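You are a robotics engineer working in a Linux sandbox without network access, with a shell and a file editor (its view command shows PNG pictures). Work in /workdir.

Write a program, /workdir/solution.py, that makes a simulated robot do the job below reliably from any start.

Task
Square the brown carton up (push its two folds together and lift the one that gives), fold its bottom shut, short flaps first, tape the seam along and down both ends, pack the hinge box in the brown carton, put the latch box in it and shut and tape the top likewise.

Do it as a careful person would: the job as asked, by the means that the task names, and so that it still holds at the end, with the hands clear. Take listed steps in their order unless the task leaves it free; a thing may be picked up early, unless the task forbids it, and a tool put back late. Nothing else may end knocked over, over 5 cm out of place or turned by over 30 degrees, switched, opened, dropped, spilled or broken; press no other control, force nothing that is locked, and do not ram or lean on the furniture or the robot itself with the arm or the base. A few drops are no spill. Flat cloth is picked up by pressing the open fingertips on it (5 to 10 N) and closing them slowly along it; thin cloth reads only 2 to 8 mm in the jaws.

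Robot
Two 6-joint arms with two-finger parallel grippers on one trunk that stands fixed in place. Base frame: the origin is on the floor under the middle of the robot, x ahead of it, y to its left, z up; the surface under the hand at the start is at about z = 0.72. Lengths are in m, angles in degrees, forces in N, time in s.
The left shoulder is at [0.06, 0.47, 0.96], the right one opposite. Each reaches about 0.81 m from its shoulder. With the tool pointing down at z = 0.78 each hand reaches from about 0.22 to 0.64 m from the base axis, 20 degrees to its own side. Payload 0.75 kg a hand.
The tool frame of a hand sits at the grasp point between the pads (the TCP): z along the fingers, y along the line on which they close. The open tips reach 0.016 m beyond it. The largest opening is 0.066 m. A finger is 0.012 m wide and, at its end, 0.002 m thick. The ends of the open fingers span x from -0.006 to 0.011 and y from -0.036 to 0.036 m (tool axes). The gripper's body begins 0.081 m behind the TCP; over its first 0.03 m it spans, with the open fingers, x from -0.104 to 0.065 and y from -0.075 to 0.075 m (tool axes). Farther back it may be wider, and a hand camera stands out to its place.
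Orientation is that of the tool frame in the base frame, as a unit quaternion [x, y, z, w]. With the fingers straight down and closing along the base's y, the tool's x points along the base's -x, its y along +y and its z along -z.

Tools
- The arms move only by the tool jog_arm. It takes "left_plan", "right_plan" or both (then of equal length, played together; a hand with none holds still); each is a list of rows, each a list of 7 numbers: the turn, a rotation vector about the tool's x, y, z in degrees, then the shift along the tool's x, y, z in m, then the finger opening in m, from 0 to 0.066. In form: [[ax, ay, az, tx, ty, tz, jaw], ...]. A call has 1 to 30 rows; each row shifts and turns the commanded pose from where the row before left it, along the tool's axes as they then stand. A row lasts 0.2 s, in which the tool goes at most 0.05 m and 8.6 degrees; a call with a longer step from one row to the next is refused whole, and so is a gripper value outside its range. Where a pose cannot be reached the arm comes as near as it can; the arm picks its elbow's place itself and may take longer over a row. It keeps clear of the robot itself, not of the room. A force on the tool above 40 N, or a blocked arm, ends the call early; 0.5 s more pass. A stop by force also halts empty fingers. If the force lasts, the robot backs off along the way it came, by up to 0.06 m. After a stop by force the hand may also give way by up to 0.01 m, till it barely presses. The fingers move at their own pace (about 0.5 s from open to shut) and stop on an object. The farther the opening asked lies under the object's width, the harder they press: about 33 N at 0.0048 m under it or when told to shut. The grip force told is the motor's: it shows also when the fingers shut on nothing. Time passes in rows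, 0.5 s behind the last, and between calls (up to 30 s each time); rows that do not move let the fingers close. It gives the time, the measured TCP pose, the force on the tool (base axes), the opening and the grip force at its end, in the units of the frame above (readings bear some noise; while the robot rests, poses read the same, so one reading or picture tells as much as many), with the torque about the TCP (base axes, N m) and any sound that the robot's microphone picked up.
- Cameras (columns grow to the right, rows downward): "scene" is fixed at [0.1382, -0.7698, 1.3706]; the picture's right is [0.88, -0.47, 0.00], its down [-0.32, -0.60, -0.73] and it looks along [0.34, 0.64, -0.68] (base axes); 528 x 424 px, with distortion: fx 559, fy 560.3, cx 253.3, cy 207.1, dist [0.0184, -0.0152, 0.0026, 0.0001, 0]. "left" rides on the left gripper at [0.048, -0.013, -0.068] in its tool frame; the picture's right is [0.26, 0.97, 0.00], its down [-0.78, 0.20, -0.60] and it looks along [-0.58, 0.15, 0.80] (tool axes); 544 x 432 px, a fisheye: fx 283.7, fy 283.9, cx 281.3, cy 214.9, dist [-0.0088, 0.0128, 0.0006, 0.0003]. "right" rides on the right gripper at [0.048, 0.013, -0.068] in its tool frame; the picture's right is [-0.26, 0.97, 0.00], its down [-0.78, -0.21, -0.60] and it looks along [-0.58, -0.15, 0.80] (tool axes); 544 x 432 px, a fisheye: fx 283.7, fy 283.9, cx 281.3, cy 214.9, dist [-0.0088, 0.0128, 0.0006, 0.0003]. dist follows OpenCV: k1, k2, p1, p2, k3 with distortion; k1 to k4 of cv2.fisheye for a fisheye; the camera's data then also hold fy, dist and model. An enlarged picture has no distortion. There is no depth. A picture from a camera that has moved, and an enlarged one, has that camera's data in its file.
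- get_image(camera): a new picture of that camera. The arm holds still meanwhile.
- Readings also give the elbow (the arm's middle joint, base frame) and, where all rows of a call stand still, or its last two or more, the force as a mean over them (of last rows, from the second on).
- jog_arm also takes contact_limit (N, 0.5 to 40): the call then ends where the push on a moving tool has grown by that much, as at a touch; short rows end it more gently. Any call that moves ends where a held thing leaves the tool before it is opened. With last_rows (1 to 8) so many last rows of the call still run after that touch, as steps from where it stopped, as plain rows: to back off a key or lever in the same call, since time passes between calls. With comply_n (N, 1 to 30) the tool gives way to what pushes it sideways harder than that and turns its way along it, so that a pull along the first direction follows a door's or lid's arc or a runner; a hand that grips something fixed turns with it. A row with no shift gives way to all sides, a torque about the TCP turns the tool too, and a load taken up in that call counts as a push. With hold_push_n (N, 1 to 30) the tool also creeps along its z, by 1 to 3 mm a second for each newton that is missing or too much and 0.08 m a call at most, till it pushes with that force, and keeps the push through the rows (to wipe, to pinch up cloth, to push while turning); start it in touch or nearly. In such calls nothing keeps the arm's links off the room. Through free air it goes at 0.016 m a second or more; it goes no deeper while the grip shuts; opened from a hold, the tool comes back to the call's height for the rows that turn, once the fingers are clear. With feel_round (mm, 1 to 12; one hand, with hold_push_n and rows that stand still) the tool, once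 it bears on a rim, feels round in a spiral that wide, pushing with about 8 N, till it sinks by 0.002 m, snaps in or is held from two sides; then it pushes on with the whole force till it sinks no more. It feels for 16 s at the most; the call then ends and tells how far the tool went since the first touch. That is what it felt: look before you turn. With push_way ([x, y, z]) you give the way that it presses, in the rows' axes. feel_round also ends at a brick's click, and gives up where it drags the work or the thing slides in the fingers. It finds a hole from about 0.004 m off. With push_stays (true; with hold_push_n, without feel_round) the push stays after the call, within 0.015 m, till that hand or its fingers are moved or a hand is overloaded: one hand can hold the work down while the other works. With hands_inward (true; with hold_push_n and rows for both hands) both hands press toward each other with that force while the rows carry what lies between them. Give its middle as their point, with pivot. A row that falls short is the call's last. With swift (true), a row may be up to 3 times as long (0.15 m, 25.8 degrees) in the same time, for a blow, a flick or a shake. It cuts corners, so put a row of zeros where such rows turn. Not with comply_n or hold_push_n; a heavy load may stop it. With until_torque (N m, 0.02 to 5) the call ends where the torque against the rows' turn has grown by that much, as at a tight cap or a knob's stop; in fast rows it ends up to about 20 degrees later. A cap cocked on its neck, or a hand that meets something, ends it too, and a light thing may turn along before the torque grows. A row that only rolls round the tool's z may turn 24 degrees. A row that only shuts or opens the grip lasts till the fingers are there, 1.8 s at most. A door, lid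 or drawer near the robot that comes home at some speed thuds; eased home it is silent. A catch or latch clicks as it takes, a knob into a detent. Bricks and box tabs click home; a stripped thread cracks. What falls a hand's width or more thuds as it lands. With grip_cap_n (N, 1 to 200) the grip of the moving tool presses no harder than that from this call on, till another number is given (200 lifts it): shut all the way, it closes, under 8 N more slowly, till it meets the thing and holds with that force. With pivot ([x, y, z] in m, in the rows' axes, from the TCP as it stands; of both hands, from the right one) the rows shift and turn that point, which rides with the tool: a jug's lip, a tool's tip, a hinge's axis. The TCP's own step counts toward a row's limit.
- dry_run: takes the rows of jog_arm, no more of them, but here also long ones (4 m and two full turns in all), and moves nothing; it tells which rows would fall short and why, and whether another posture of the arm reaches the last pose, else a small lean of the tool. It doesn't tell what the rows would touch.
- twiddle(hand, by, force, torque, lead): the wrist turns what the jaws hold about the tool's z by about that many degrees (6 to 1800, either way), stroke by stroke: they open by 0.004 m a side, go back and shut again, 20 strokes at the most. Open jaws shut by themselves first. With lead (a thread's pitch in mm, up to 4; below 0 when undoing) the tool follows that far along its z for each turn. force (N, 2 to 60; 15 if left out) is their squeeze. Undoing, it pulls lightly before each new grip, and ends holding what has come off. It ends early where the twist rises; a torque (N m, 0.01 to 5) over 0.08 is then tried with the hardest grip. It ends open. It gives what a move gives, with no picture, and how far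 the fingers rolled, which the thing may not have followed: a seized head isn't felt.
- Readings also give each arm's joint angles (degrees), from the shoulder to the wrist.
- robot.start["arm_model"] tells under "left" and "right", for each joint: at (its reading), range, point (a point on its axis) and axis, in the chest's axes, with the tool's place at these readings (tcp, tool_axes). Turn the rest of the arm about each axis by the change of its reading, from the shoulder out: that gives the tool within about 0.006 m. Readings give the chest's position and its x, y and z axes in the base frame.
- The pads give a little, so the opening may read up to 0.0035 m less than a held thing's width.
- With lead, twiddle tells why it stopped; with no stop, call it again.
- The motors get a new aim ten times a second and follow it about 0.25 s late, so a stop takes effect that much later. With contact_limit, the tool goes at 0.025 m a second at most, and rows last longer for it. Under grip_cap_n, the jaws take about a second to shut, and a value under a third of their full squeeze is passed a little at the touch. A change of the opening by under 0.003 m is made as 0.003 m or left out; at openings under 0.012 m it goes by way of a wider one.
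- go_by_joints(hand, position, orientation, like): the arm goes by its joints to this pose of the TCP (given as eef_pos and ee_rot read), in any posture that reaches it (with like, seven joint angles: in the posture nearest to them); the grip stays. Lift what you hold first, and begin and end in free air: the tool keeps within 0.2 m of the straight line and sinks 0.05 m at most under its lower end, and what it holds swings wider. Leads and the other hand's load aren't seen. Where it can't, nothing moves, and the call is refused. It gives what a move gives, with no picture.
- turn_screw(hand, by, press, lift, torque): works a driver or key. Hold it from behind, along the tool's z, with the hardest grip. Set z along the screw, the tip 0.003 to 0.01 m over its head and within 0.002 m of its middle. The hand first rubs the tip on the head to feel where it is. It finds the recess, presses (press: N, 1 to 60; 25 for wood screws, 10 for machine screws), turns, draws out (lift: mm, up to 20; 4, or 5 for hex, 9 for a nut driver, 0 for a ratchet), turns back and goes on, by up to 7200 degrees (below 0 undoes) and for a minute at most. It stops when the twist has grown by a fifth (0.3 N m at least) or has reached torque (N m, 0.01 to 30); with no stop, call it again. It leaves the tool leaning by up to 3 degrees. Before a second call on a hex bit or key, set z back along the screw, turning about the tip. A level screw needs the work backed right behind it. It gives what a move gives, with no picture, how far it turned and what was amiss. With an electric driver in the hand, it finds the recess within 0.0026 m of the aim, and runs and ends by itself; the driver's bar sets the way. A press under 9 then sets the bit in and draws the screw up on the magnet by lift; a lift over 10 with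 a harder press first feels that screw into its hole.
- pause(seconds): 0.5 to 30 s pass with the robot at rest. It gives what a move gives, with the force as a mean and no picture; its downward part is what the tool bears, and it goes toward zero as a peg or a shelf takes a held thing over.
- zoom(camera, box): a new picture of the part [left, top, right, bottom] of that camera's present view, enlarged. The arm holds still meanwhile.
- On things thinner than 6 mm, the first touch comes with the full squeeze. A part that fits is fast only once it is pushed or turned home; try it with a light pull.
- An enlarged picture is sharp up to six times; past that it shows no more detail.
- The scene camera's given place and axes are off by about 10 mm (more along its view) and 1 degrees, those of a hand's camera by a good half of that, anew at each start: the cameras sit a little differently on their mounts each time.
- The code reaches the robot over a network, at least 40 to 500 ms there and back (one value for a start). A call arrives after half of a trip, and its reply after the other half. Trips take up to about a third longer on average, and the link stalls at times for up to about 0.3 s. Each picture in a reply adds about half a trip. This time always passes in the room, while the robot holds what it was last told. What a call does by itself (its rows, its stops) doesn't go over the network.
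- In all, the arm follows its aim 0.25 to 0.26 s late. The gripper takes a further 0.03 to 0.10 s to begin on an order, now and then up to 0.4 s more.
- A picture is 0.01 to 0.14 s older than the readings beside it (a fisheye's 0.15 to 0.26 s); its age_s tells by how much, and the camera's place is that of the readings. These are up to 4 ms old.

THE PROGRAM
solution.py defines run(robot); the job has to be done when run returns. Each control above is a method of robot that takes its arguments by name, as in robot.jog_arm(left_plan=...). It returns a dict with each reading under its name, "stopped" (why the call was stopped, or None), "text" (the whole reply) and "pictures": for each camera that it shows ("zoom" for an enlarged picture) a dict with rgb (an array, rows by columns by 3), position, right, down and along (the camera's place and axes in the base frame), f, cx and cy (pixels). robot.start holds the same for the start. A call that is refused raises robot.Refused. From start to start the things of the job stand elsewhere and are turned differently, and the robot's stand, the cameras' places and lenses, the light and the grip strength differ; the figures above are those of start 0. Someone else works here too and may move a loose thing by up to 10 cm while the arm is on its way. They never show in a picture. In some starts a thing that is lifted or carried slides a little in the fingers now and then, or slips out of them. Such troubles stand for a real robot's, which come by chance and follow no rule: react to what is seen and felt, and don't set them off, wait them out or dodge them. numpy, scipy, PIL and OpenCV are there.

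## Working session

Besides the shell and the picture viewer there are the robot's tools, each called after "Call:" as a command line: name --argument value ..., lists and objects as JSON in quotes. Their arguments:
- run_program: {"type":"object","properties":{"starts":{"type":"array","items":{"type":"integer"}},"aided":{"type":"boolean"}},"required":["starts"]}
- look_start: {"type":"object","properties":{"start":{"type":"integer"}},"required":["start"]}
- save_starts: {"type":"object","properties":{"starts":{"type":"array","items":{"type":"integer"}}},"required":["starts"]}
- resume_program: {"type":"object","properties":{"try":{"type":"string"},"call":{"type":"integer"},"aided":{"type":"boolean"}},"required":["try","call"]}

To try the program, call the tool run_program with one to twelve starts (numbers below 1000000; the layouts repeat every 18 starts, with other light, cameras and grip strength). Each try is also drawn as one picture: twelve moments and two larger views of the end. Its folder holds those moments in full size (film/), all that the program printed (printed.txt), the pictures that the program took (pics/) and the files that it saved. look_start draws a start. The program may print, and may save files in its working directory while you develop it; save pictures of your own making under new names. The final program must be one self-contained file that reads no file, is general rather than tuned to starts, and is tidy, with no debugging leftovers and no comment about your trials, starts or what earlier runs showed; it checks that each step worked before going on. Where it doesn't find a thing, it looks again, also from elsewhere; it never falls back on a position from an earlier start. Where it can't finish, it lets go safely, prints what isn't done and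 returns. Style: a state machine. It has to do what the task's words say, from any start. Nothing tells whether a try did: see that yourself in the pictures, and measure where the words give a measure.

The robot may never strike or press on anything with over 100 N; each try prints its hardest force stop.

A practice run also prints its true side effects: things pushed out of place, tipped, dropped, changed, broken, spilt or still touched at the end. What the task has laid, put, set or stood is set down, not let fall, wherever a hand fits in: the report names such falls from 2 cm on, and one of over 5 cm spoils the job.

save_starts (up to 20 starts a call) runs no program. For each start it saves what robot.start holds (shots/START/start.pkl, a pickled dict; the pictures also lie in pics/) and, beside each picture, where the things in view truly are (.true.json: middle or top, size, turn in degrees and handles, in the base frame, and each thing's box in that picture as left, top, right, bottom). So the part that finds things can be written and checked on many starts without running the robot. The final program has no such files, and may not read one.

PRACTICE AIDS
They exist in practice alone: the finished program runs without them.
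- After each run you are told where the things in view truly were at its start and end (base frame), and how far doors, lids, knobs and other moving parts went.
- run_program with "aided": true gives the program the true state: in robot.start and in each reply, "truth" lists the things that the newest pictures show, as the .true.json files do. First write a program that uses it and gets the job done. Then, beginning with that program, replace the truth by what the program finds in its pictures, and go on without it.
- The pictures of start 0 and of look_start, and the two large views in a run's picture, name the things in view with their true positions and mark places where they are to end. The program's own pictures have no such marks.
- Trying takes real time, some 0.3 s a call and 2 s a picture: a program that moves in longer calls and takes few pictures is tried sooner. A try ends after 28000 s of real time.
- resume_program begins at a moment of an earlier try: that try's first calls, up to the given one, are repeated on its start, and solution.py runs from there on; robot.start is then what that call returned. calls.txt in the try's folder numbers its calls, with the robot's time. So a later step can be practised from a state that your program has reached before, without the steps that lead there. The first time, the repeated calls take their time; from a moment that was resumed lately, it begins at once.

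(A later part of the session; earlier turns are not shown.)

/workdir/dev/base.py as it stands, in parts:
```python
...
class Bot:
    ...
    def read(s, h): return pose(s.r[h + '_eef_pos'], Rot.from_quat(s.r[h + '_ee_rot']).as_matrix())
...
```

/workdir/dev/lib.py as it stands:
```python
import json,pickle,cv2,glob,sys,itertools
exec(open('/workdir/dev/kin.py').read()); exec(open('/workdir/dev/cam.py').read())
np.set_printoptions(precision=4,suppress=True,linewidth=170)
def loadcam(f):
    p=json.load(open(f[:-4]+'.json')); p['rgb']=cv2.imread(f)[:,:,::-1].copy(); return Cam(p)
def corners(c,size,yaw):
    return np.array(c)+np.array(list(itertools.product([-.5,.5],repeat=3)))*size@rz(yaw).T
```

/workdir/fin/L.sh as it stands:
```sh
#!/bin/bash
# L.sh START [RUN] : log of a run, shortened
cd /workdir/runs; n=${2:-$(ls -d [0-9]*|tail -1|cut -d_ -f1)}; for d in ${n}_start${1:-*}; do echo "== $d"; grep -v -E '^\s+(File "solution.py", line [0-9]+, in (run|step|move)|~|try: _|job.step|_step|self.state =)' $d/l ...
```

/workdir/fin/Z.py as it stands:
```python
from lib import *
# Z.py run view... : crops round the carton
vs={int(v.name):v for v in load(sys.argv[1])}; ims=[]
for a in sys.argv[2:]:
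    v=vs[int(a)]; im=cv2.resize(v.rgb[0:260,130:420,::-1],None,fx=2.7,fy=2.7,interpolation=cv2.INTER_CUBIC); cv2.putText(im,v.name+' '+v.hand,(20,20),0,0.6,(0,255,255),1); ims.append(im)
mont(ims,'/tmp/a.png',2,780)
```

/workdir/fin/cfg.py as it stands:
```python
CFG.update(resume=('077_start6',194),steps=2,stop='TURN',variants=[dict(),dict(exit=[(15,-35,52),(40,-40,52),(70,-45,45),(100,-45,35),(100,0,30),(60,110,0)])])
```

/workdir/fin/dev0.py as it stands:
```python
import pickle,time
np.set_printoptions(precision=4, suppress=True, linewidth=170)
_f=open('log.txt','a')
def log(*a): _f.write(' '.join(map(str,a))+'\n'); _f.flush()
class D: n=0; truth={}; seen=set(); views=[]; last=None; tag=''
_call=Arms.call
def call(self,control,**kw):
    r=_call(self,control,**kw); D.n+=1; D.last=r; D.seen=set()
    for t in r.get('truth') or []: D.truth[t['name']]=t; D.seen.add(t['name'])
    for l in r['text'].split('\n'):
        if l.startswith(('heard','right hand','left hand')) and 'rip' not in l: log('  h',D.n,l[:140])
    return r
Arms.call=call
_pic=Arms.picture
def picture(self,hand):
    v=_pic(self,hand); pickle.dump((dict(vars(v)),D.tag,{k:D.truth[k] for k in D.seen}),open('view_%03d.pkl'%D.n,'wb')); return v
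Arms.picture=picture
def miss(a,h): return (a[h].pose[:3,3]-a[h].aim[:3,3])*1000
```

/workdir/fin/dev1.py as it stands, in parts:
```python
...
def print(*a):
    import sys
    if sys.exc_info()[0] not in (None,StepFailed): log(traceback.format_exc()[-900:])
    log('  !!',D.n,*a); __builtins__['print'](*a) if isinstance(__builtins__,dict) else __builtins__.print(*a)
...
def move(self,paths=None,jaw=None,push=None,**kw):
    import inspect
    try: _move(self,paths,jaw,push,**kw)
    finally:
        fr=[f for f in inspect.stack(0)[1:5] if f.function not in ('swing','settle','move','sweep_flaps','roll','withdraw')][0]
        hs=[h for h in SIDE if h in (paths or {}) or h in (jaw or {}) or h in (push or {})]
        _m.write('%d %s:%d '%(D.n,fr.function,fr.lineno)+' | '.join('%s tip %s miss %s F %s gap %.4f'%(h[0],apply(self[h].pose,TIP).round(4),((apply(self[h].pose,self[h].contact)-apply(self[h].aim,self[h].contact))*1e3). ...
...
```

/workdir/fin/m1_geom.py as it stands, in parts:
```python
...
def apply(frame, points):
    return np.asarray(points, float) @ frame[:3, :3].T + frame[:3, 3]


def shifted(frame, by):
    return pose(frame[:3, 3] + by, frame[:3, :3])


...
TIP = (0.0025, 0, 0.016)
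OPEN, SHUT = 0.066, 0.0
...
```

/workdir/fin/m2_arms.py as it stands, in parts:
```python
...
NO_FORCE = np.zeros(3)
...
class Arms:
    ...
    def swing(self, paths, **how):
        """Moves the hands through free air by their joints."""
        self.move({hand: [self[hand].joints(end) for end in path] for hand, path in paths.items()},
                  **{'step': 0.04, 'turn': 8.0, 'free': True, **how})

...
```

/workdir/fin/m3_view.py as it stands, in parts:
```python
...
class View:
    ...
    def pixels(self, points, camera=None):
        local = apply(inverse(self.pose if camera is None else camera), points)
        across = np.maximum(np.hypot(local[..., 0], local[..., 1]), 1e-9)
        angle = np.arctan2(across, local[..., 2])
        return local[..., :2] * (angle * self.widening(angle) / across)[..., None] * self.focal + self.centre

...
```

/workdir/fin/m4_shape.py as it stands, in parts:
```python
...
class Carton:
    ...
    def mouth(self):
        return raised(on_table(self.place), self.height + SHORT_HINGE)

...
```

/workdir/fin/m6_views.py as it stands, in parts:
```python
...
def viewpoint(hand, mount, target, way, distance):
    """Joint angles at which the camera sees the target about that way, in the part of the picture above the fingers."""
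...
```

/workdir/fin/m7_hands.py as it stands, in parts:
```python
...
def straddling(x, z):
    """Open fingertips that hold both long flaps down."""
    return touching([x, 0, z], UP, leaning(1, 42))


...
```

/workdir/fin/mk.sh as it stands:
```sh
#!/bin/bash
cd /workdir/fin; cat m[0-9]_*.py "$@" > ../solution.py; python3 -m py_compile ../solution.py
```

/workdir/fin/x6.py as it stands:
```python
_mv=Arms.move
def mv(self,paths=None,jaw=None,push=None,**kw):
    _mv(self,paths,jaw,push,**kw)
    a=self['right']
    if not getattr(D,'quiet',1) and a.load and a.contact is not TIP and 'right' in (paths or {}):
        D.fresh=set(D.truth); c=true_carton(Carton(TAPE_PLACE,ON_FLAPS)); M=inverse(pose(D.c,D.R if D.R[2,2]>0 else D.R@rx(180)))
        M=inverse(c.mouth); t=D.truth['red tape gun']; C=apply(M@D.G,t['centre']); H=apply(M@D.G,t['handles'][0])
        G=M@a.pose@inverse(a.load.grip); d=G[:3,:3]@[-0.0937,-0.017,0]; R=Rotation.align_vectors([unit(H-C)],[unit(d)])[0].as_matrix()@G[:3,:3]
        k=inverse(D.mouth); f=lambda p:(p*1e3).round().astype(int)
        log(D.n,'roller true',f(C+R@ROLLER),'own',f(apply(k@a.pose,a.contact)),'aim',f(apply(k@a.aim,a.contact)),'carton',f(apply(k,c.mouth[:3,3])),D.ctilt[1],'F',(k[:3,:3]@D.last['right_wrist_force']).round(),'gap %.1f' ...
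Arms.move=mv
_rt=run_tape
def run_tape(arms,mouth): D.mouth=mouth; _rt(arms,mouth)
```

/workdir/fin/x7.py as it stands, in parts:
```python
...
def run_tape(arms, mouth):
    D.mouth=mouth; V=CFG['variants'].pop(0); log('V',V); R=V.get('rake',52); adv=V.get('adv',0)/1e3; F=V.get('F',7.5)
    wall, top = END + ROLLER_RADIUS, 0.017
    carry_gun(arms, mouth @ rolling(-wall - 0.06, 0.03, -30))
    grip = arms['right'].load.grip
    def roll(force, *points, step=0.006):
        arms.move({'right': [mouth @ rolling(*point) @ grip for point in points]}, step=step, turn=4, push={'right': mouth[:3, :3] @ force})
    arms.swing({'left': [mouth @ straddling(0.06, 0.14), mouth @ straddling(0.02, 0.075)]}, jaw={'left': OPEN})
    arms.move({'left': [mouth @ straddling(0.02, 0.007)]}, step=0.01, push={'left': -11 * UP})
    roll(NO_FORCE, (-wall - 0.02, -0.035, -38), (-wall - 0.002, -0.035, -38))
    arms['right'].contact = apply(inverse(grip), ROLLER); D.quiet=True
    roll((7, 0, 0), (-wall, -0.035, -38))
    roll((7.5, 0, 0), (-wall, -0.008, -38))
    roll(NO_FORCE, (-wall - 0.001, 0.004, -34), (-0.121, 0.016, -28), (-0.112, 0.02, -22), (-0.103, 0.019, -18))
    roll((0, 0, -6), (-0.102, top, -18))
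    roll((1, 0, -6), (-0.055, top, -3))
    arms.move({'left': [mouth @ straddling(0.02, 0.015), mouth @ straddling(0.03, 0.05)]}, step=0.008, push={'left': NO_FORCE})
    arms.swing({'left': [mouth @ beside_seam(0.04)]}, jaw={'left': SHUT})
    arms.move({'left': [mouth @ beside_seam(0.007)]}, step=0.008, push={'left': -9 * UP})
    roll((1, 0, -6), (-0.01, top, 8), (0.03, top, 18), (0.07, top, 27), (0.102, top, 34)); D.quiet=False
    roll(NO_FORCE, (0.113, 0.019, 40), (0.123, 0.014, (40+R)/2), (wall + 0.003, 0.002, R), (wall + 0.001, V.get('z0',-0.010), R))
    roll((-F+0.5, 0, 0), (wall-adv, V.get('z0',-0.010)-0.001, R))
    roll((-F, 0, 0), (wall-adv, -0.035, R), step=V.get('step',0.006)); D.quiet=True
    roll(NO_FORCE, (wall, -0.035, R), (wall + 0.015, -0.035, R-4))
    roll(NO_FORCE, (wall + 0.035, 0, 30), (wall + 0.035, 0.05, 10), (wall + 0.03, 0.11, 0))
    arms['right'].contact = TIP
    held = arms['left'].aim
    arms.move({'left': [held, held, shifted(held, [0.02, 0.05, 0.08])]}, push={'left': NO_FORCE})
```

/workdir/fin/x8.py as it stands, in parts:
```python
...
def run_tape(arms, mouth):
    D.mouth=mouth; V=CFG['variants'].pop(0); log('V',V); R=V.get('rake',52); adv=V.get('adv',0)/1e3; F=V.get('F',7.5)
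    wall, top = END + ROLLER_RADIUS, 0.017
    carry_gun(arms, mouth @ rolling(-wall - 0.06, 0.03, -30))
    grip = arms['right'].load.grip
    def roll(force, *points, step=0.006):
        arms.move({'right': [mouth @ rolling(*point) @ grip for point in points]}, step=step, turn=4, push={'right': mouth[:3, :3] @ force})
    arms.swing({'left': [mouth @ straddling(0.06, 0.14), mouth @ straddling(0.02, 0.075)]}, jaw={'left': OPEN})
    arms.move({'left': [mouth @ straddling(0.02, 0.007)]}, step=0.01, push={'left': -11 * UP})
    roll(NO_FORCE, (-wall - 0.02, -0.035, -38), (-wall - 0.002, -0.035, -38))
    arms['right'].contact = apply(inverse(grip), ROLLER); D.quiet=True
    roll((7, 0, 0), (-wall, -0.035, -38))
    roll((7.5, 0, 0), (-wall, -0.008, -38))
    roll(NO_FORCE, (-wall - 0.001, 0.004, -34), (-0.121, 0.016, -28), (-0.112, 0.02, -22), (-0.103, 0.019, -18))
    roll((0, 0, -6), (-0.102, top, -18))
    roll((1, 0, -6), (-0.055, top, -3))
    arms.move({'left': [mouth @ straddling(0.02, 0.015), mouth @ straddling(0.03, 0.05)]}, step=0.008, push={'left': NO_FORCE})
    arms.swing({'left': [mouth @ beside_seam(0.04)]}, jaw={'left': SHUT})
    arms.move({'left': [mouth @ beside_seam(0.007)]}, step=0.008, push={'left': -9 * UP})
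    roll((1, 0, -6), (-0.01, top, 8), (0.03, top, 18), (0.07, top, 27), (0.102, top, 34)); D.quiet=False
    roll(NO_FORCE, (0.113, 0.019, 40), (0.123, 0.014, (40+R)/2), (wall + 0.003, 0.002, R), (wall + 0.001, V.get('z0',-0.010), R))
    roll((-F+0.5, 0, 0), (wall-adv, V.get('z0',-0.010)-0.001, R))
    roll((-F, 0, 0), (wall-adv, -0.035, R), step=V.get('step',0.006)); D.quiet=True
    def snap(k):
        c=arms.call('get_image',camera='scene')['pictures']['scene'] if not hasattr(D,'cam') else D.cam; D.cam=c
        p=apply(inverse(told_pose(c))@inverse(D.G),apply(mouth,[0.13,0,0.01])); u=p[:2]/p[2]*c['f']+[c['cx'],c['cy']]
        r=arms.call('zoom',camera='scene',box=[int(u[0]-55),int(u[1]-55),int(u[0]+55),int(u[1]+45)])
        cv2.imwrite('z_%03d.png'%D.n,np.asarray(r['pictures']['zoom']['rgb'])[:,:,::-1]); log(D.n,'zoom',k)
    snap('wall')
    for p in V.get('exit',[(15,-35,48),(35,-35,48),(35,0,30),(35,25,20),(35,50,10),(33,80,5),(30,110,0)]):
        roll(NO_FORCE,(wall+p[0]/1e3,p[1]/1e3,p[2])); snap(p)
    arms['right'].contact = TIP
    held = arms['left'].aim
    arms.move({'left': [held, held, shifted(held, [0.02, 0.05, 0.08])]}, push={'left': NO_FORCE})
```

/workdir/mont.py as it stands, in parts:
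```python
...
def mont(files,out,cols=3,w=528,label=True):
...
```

View /tmp/a.png

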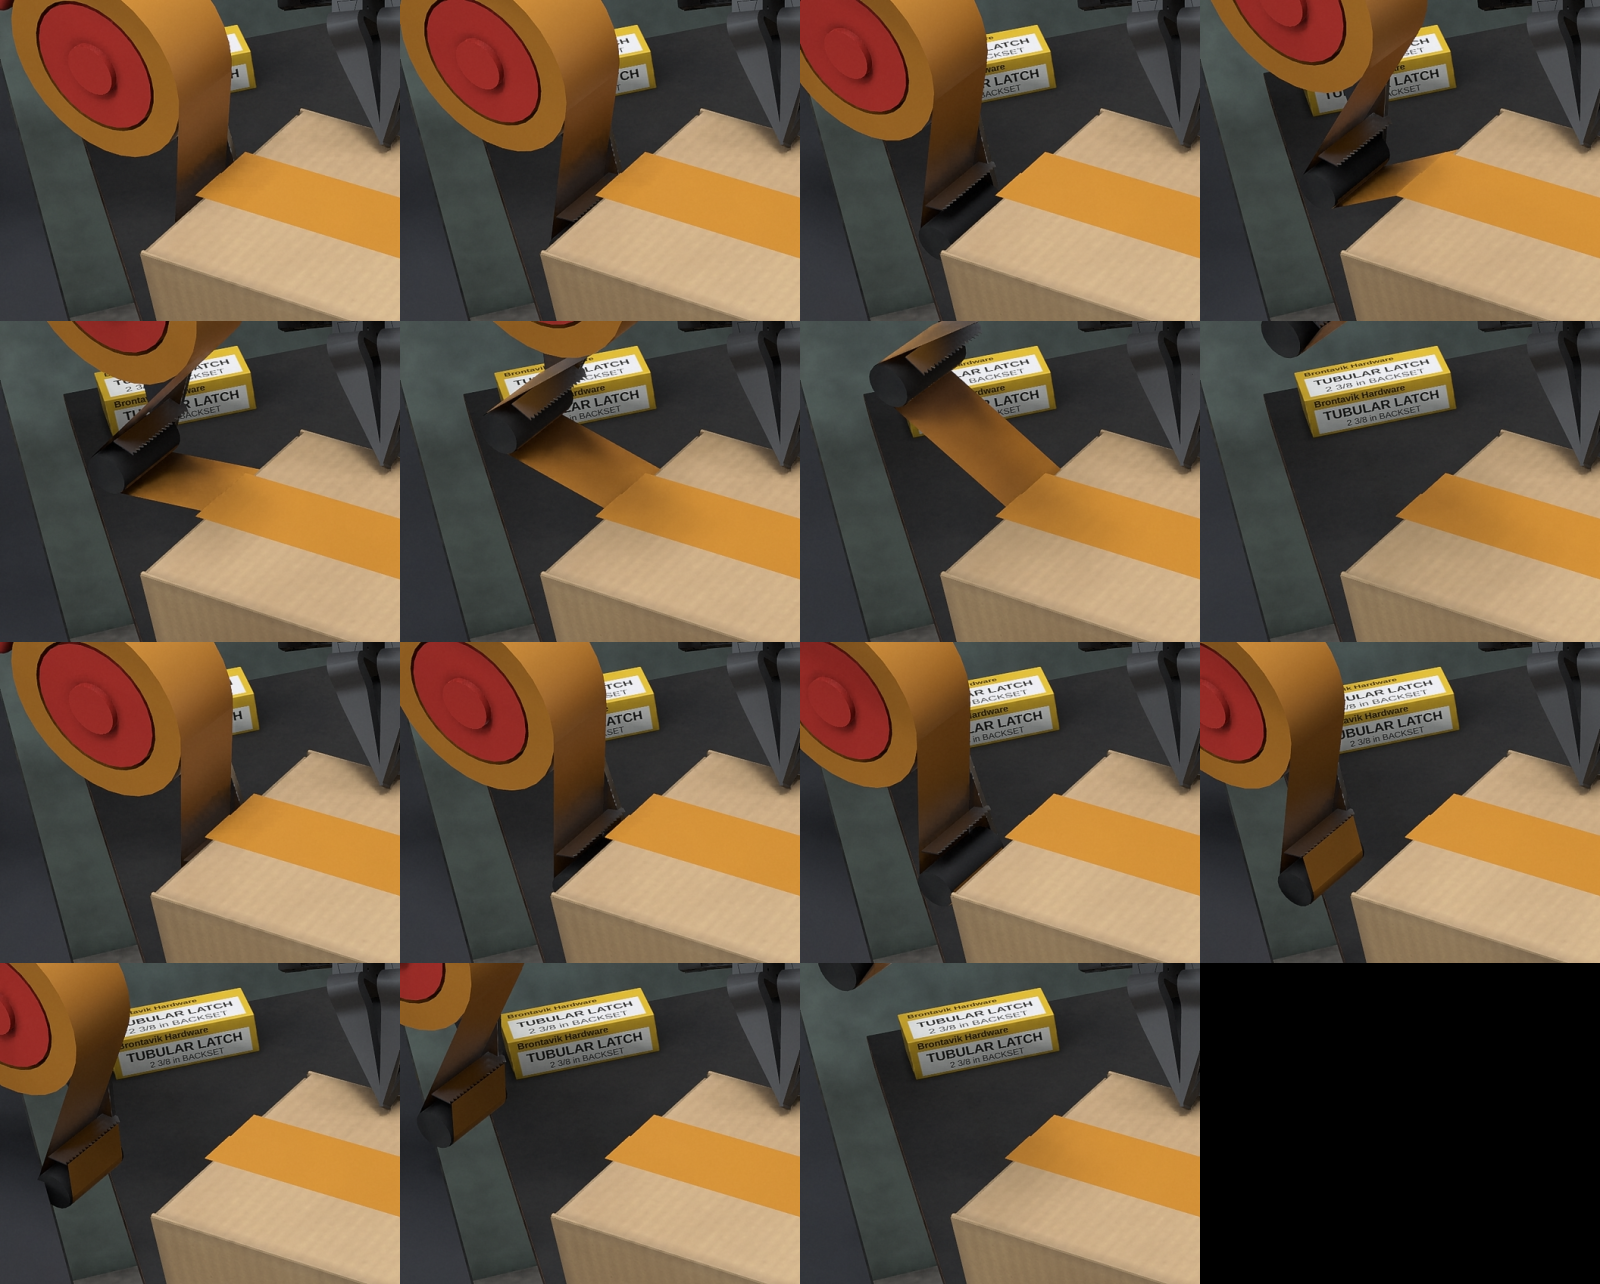

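```bash
cd /workdir/fin; ls ../runs/081_start6/look*; python3 Z.py 081_start6 264 265; awk '$1>=222 && $1<=239' ../runs/081_start6/moves.txt | cut -c1-110;  awk '$1>=224 && $1<=228' ../runs/080_start6/moves.txt | cut -c1-110
```

```text
../runs/081_start6/look_206.pkl
../runs/081_start6/look_265.pkl
222 mv:1968 l tip [ 0.3425 -0.1125  0.9599] miss [ 0.4  2.2 -4.3] F [-7. 16. -2.] gap 0.0658
223 mv:1968 l tip [ 0.3441 -0.1154  0.8902] miss [ 2.1 -0.7 -6. ] F [-1.  0. 21.] gap 0.0647
224 mv:1968 r tip [ 0.5372 -0.3121  0.9575] miss [ 1.2  0.3 -2.1] F [17. -1. -6.] gap 0.0217
225 mv:1968 r tip [ 0.5344 -0.3095  0.9573] miss [-1.1  1.9 -1.1] F [19. -4. -5.] gap 0.0220
226 mv:1968 r tip [ 0.5336 -0.3082  0.9827] miss [-2.3  4.4 -1.5] F [  2.  -2. -12.] gap 0.0220
227 mv:1968 r tip [ 0.4892 -0.261   1.0506] miss [ 0.5 -0.5 -0.5] F [14.  2. -1.] gap 0.0217
228 mv:1968 r tip [ 0.4888 -0.2617  1.0477] miss [ 1.6 -1.7 -1.5] F [13.  2.  6.] gap 0.0220
229 mv:1968 r tip [ 0.4299 -0.1951  1.064 ] miss [ 1.6  0.5 -1.4] F [10.  5.  8.] gap 0.0217
230 mv:1968 l tip [ 0.3359 -0.1081  0.9388] miss [ 0.6 -0.8 -0.4] F [  4. -10.  -4.] gap 0.0658
232 mv:1968 l tip [ 0.3692 -0.0631  0.9293] miss [-0.7 -0.9  0.2] F [-15.  14.  -2.] gap 0.0000
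233 mv:1968 l tip [ 0.37   -0.0617  0.8907] miss [ 0.1  0.5 -5.4] F [ 2.  0. 18.] gap 0.0000
235 mv:1968 r tip [ 0.2541 -0.0005  1.0536] miss [ 7.1 -4.4 -2.3] F [  0. -15.  -1.] gap 0.0220
236 mv:1968 r tip [0.204  0.0526 0.9986] miss [ 2.7 -0.4 -3.2] F [-3. 10.  0.] gap 0.0217
237 mv:1968 r tip [0.2065 0.0508 0.9966] miss [ 4.3 -3.3 -2.9] F [-4. 18. -2.] gap 0.0220
238 mv:1968 r tip [0.2079 0.0498 0.973 ] miss [ 6.3 -5.8 -1.1] F [-3.  6.  1.] gap 0.0223
224 mv:1968 r tip [ 0.5379 -0.3109  0.9567] miss [ 1.3  1.  -2.4] F [18. -1. -6.] gap 0.0217
225 mv:1968 r tip [ 0.5353 -0.3084  0.9562] miss [-1.6  2.3 -1.2] F [19. -4. -5.] gap 0.0220
226 mv:1968 r tip [ 0.5337 -0.3079  0.9809] miss [-3.6  3.1 -2.8] F [  3.  -3. -12.] gap 0.0220
227 mv:1968 r tip [ 0.4912 -0.2602  1.0497] miss [ 1.  -0.  -0.4] F [15.  2. -1.] gap 0.0217
228 mv:1968 r tip [ 0.4899 -0.2606  1.0475] miss [ 0.9 -1.5 -0.9] F [11.  2.  4.] gap 0.0220
```

View /tmp/a.png

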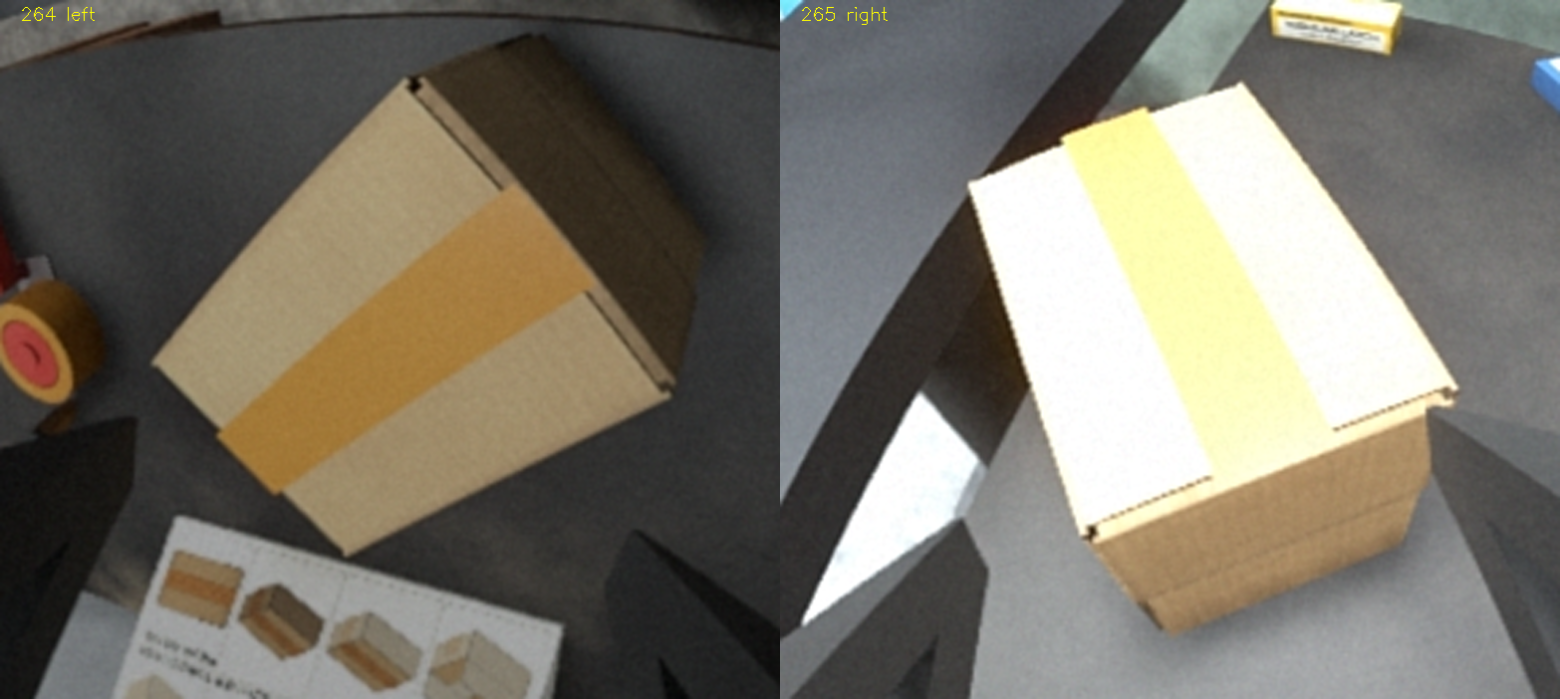

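```bash
cd /workdir/fin; python3 - <<'E'
s=open('x8.py').read()
a=s.index("    def snap(k):"); b=s.index("    snap('wall')")
f=s[a:b].replace("def snap(k):","def snap(k,x=0.13):").replace("[0.13,0,0.01]","[x,0,0.0]")
s=s[:a]+s[b:]
s=s.replace("    arms.swing({'left': [mouth @ straddling(0.06",f+"    arms.swing({'left': [mouth @ straddling(0.06")
s=s.replace("    roll((7.5, 0, 0), (-wall, -0.008, -38))\n","    snap('r0',-0.11); roll((7.5, 0, 0), (-wall, -0.008, -38)); snap('r1',-0.11)\n")
s=s.replace("    roll((0, 0, -6), (-0.102, top, -18))\n","    snap('r2',-0.11); roll((0, 0, -6), (-0.102, top, -18))\n")
s=s.replace("    roll((1, 0, -6), (-0.055, top, -3))\n","    roll((1, 0, -6), (-0.055, top, -3)); snap('r3',-0.11)\n")
s=s.replace("    snap('wall')\n","    snap('r4',-0.11)\n")
s=s.replace("    arms['right'].contact = TIP\n","    snap('r5',-0.11); arms['right'].contact = TIP\n")
open('x8.py','w').write(s)
E
echo "CFG.update(resume=('077_start6',194),steps=2,stop='TURN',variants=[dict(exit=[(15,-38,50),(35,-42,40),(50,-45,32),(65,-45,26),(80,-45,20),(60,110,0)])])" > cfg.py; ./mk.sh dev0.py dev1.py x6.py x8.py
```

```text
(no output)
```

Call:
resume_program --try "077_start6" --call 194 --aided true

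```text
start 6: the program ran to its end; ended at 605 s after 96 calls; force stops 0; side effects: none; picture: runs/082_start6/film.png
truly, at the start (base frame, m): brown carton middle [0.42, -0.185, 0.722], turned -90.0 degrees; hinge box middle [0.41, 0.122, 0.734], turned 110.0 degrees; brown carton inside top [0.38, -0.185, 0.798], turned -90.0 degrees; latch box middle [0.557, 0.009, 0.737], turned 130.0 degrees; brown carton back wall middle [0.42, -0.335, 0.731], turned to 178.0 degrees (shut 90.0, open 0.0); brown carton right wall middle [0.42, -0.37, 0.724], turned to 2.0 degrees (shut 90.0, open 0.0); brown carton back bottom flap middle [0.336, -0.335, 0.731], turned to 0.0 degrees (shut 90.0, open 0.0); brown carton back top flap middle [0.504, -0.335, 0.731], turned to 0.0 degrees (shut 90.0, open 0.0); brown carton right bottom flap middle [0.34, -0.37, 0.724], turned to -0.0 degrees (shut 90.0, open 0.0); brown carton right top flap middle [0.5, -0.37, 0.724], turned to -0.0 degrees (shut 90.0, open 0.0); brown carton left wall middle [0.42, -0.15, 0.728], turned to 2.0 degrees (shut 90.0, open 0.0); brown carton front bottom flap middle [0.336, -0.185, 0.722], turned to 0.0 degrees (shut 90.0, open 0.0); brown carton front top flap middle [0.504, -0.185, 0.722], turned to 0.0 degrees (shut 90.0, open 0.0); brown carton left bottom flap middle [0.34, -0.15, 0.728], turned to 0.0 degrees (shut 90.0, open 0.0); brown carton left top flap middle [0.5, -0.15, 0.728], turned to 0.0 degrees (shut 90.0, open 0.0); red tape gun middle [0.454, -0.606, 0.749], turned 10.0 degrees
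truly, at the end (base frame, m): brown carton middle [0.302, -0.177, 0.841], turned -47.0 degrees; hinge box middle [0.541, 0.301, 0.734], turned 136.0 degrees; brown carton inside top [0.358, -0.125, 0.881], turned -47.0 degrees; latch box middle [0.304, 0.331, 0.737], turned 0.0 degrees; brown carton right bottom flap middle [0.409, -0.179, 0.883], turned to 90.0 degrees (shut 90.0, open 0.0); brown carton right wall middle [0.435, -0.207, 0.841], turned to 89.7 degrees (shut 90.0, open 0.0); brown carton front bottom flap middle [0.33, -0.151, 0.887], turned to 90.2 degrees (shut 90.0, open 0.0); red tape gun middle [0.441, -0.55, 0.749], turned 7.0 degrees; brown carton right top flap middle [0.435, -0.207, 0.762], turned to -0.0 degrees (shut 90.0, open 0.0); brown carton back bottom flap middle [0.387, -0.099, 0.887], turned to 90.3 degrees (shut 90.0, open 0.0); brown carton front top flap middle [0.303, -0.177, 0.758], turned to 1.0 degrees (shut 90.0, open 0.0); brown carton left bottom flap middle [0.308, -0.071, 0.883], turned to 90.0 degrees (shut 90.0, open 0.0); brown carton back wall middle [0.415, -0.073, 0.841], turned to 90.3 degrees (shut 90.0, open 0.0); brown carton left wall middle [0.282, -0.043, 0.841], turned to 89.7 degrees (shut 90.0, open 0.0); brown carton left top flap middle [0.282, -0.043, 0.762], turned to 0.0 degrees (shut 90.0, open 0.0)
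truly, parts that move: brown carton back wall turns from 90 (shut) to 0 (open) degrees: 178 at the start, 90.2 to 178 on the way, 90.3 at the end; brown carton right wall turns from 90 (shut) to 0 (open) degrees: 2 at the start, 2 to 89.8 on the way, 89.7 at the end; brown carton back bottom flap turns from 90 (shut) to 0 (open) degrees: 0 at the start, 0 to 90.3 on the way, 90.3 at the end; brown carton back top flap turns from 90 (shut) to 0 (open) degrees: 0 at the start, -0.4 to 0.6 on the way, 0.6 at the end; brown carton right bottom flap turns from 90 (shut) to 0 (open) degrees: -0 at the start, -0 to 90.2 on the way, 90 at the end; brown carton right top flap turns from 90 (shut) to 0 (open) degrees: -0 at the start, -0 to -0 on the way, -0 at the end; brown carton left wall turns from 90 (shut) to 0 (open) degrees: 2 at the start, 2 to 89.9 on the way, 89.7 at the end; brown carton front bottom flap turns from 90 (shut) to 0 (open) degrees: 0 at the start, 0 to 90.3 on the way, 90.2 at the end
While taping the seam: pop from empty list.
```

```bash
cd /workdir/fin; ./L.sh | grep -E '^V|zoom|tints|heard|!!|^\['; python3 -c "
from lib import *
d=sorted(glob.glob('/workdir/runs/0*'))[-1]
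ims=[cv2.imread(f) for f in sorted(glob.glob(d+'/z_*.png'))]; print(len(ims),ims[0].shape); mont(ims,'/tmp/a.png',4,400)"
```

```text
[194] TAPE/bottom t=
V {'exit': [(15, -38, 50), (35, -42, 40), (50, -45, 32), (65, -45, 26), (80, -45, 20), (60, 110, 0)]}
227 zoom r0
229 zoom r1
231 zoom r2
234 zoom r3
244 zoom r4
246 zoom (15, -38, 50)
248 zoom (35, -42, 40)
250 zoom (50, -45, 32)
 h 251 heard: snap
252 zoom (65, -45, 26)
254 zoom (80, -45, 20)
256 zoom (60, 110, 0)
257 zoom r5
[266] TAPE/bottom t=557.2
 tints [0.39 0. 0.56]
 !! 279 While taping the seam: pop from empty list.
[290] TAPE/bottom t=605.2
12 (425, 528, 3)
```

View /tmp/a.png

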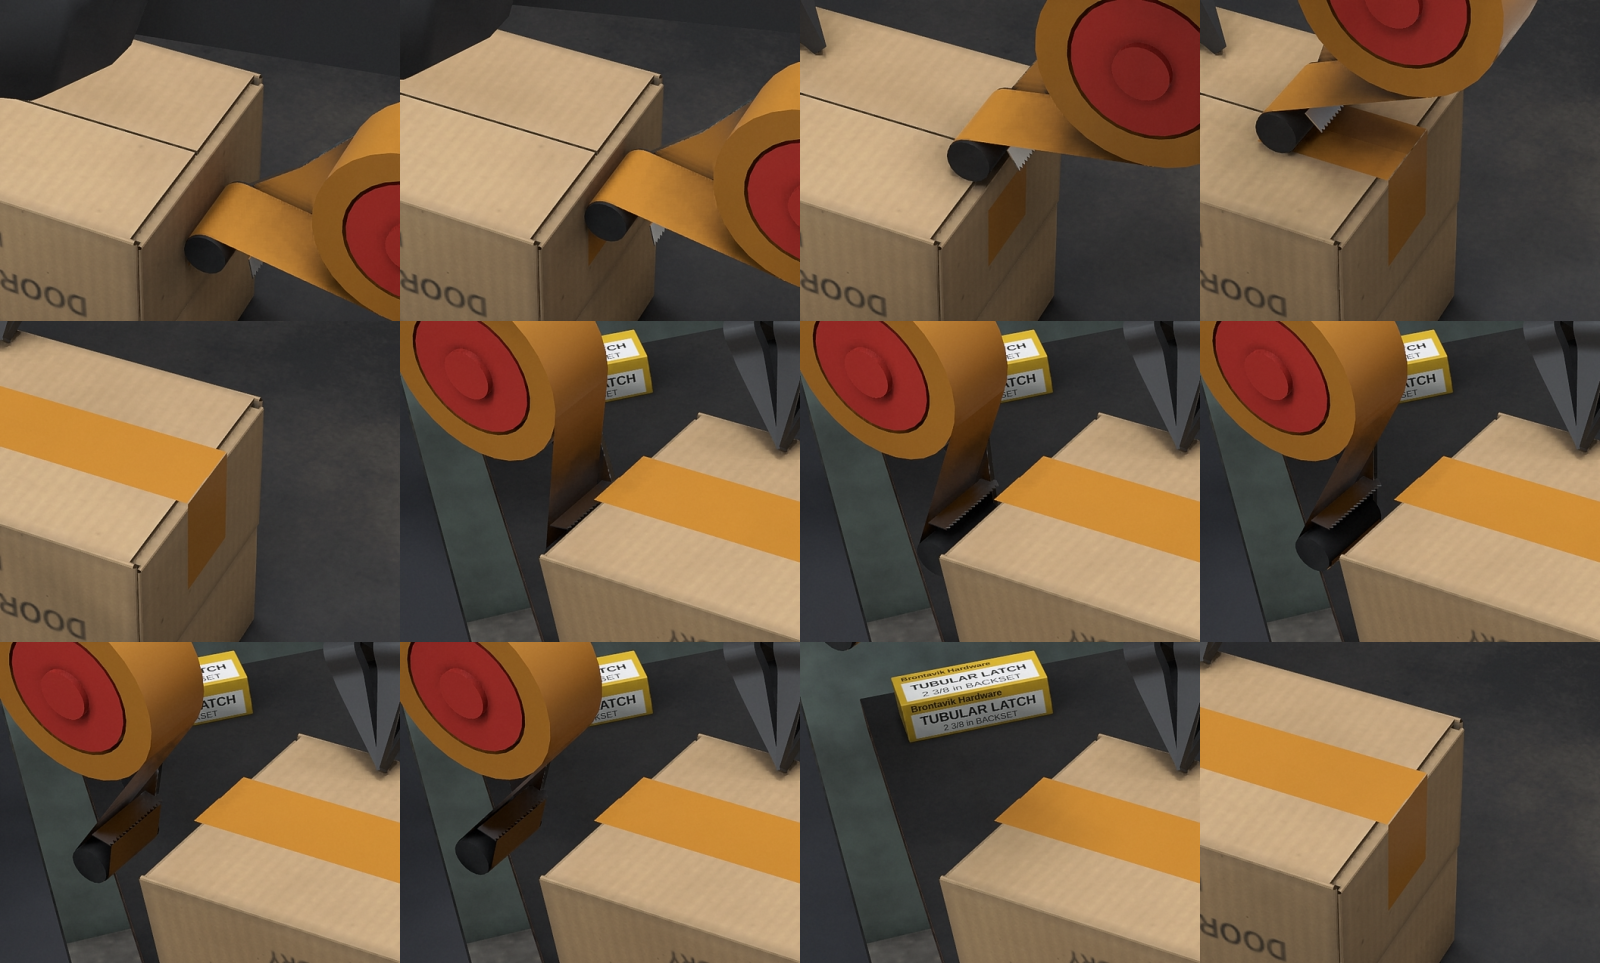

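```bash
cd /workdir/fin; python3 - <<'E'
s=open('x7.py').read()
a=s.index("    roll(NO_FORCE, (wall, -0.035, R), (wall + 0.015")
s=s[:a]+'''    roll((-2,0,0), (wall, -0.035, R))
    held = arms['left'].aim
    arms.move({'left': [held, held, shifted(held, [0.02, 0.05, 0.08])]}, push={'left': NO_FORCE})
    T=apply(mouth,[0.12,0,-0.02])
    arms.swing({'left':[viewpoint('left',arms['left'].mount,T,mouth[:3,:3]@[-0.5,0.8,-0.45],0.3)]},jaw={'left':OPEN},hold=2)
    u=arms.picture('left').pixels(T)
    def snap(k):
        r=arms.call('zoom',camera='left',box=[int(u[0]-60),int(u[1]-50),int(u[0]+60),int(u[1]+50)])
        cv2.imwrite('z_%03d.png'%D.n,np.asarray(r['pictures']['zoom']['rgb'])[:,:,::-1]); log(D.n,'zoom',k)
    snap('wall')
    for p in [(8,-37,R),(20,-40,48),(35,-42,40),(50,-45,32),(75,-45,20)]:
        roll(NO_FORCE,(wall+p[0]/1e3,p[1]/1e3,p[2])); snap(p)
    roll(NO_FORCE,(wall+0.06,0.11,0))
    arms['right'].contact = TIP
'''
open('x8.py','w').write(s)
E
echo "CFG.update(resume=('077_start6',194),steps=1,stop='TURN',variants=[dict()])" > cfg.py; ./mk.sh dev0.py dev1.py x6.py x8.py
```

```text
(no output)
```

Call:
resume_program --try "077_start6" --call 194 --aided true

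```text
start 6: the program ran to its end; ended at 559 s after 68 calls; force stops 0; side effects: none; picture: runs/083_start6/film.png
truly, at the start (base frame, m): brown carton middle [0.42, -0.185, 0.722], turned -90.0 degrees; hinge box middle [0.41, 0.122, 0.734], turned 110.0 degrees; brown carton inside top [0.38, -0.185, 0.798], turned -90.0 degrees; latch box middle [0.557, 0.009, 0.737], turned 130.0 degrees; brown carton back wall middle [0.42, -0.335, 0.731], turned to 178.0 degrees (shut 90.0, open 0.0); brown carton right wall middle [0.42, -0.37, 0.724], turned to 2.0 degrees (shut 90.0, open 0.0); brown carton back bottom flap middle [0.336, -0.335, 0.731], turned to 0.0 degrees (shut 90.0, open 0.0); brown carton back top flap middle [0.504, -0.335, 0.731], turned to 0.0 degrees (shut 90.0, open 0.0); brown carton right bottom flap middle [0.34, -0.37, 0.724], turned to -0.0 degrees (shut 90.0, open 0.0); brown carton right top flap middle [0.5, -0.37, 0.724], turned to -0.0 degrees (shut 90.0, open 0.0); brown carton left wall middle [0.42, -0.15, 0.728], turned to 2.0 degrees (shut 90.0, open 0.0); brown carton front bottom flap middle [0.336, -0.185, 0.722], turned to 0.0 degrees (shut 90.0, open 0.0); brown carton front top flap middle [0.504, -0.185, 0.722], turned to 0.0 degrees (shut 90.0, open 0.0); brown carton left bottom flap middle [0.34, -0.15, 0.728], turned to 0.0 degrees (shut 90.0, open 0.0); brown carton left top flap middle [0.5, -0.15, 0.728], turned to 0.0 degrees (shut 90.0, open 0.0); red tape gun middle [0.454, -0.606, 0.749], turned 10.0 degrees
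truly, at the end (base frame, m): brown carton middle [0.305, -0.18, 0.841], turned -46.0 degrees; hinge box middle [0.541, 0.301, 0.734], turned 136.0 degrees; brown carton inside top [0.36, -0.127, 0.881], turned -46.0 degrees; latch box middle [0.304, 0.331, 0.737], turned 0.0 degrees; brown carton left wall middle [0.282, -0.046, 0.841], turned to 89.7 degrees (shut 90.0, open 0.0); brown carton left bottom flap middle [0.309, -0.074, 0.883], turned to 90.0 degrees (shut 90.0, open 0.0); brown carton right bottom flap middle [0.411, -0.18, 0.883], turned to 90.0 degrees (shut 90.0, open 0.0); brown carton back wall middle [0.416, -0.074, 0.841], turned to 90.3 degrees (shut 90.0, open 0.0); brown carton right wall middle [0.438, -0.207, 0.841], turned to 89.7 degrees (shut 90.0, open 0.0); brown carton back bottom flap middle [0.388, -0.1, 0.887], turned to 90.3 degrees (shut 90.0, open 0.0); brown carton front bottom flap middle [0.332, -0.154, 0.887], turned to 90.2 degrees (shut 90.0, open 0.0); brown carton left top flap middle [0.282, -0.046, 0.762], turned to 0.0 degrees (shut 90.0, open 0.0); brown carton back top flap middle [0.415, -0.074, 0.758], turned to 0.3 degrees (shut 90.0, open 0.0); red tape gun middle [0.437, -0.553, 0.749], turned 6.0 degrees; brown carton right top flap middle [0.438, -0.207, 0.762], turned to -0.0 degrees (shut 90.0, open 0.0); brown carton front top flap middle [0.305, -0.18, 0.758], turned to 1.1 degrees (shut 90.0, open 0.0)
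truly, parts that move: brown carton back wall turns from 90 (shut) to 0 (open) degrees: 178 at the start, 90.1 to 178 on the way, 90.3 at the end; brown carton right wall turns from 90 (shut) to 0 (open) degrees: 2 at the start, 2 to 89.9 on the way, 89.7 at the end; brown carton back bottom flap turns from 90 (shut) to 0 (open) degrees: 0 at the start, 0 to 90.3 on the way, 90.3 at the end; brown carton back top flap turns from 90 (shut) to 0 (open) degrees: 0 at the start, -1 to 1 on the way, 0.3 at the end; brown carton right bottom flap turns from 90 (shut) to 0 (open) degrees: -0 at the start, -0 to 90.2 on the way, 90 at the end; brown carton right top flap turns from 90 (shut) to 0 (open) degrees: -0 at the start, -0 to -0 on the way, -0 at the end; brown carton left wall turns from 90 (shut) to 0 (open) degrees: 2 at the start, 2 to 89.9 on the way, 89.7 at the end; brown carton front bottom flap turns from 90 (shut) to 0 (open) degrees: 0 at the start, 0 to 90.3 on the way, 90.2 at the end
```

```bash
cd /workdir/fin; ./L.sh | grep -E '^V|zoom|tints|heard|!!|^\['; python3 -c "
from lib import *
d=sorted(glob.glob('/workdir/runs/0*'))[-1]
ims=[cv2.imread(f) for f in sorted(glob.glob(d+'/z_*.png'))]; print(len(ims),ims[0].shape); mont(ims,'/tmp/a.png',3,520)"
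```

```text
[194] TAPE/bottom t=
V {}
243 zoom wall
245 zoom (8, -37, 52)
247 zoom (20, -40, 48)
249 zoom (35, -42, 40)
251 zoom (50, -45, 32)
 h 252 heard: snap
253 zoom (75, -45, 20)
[262] TAPE/bottom t=558.8
6 (544, 544, 3)
```

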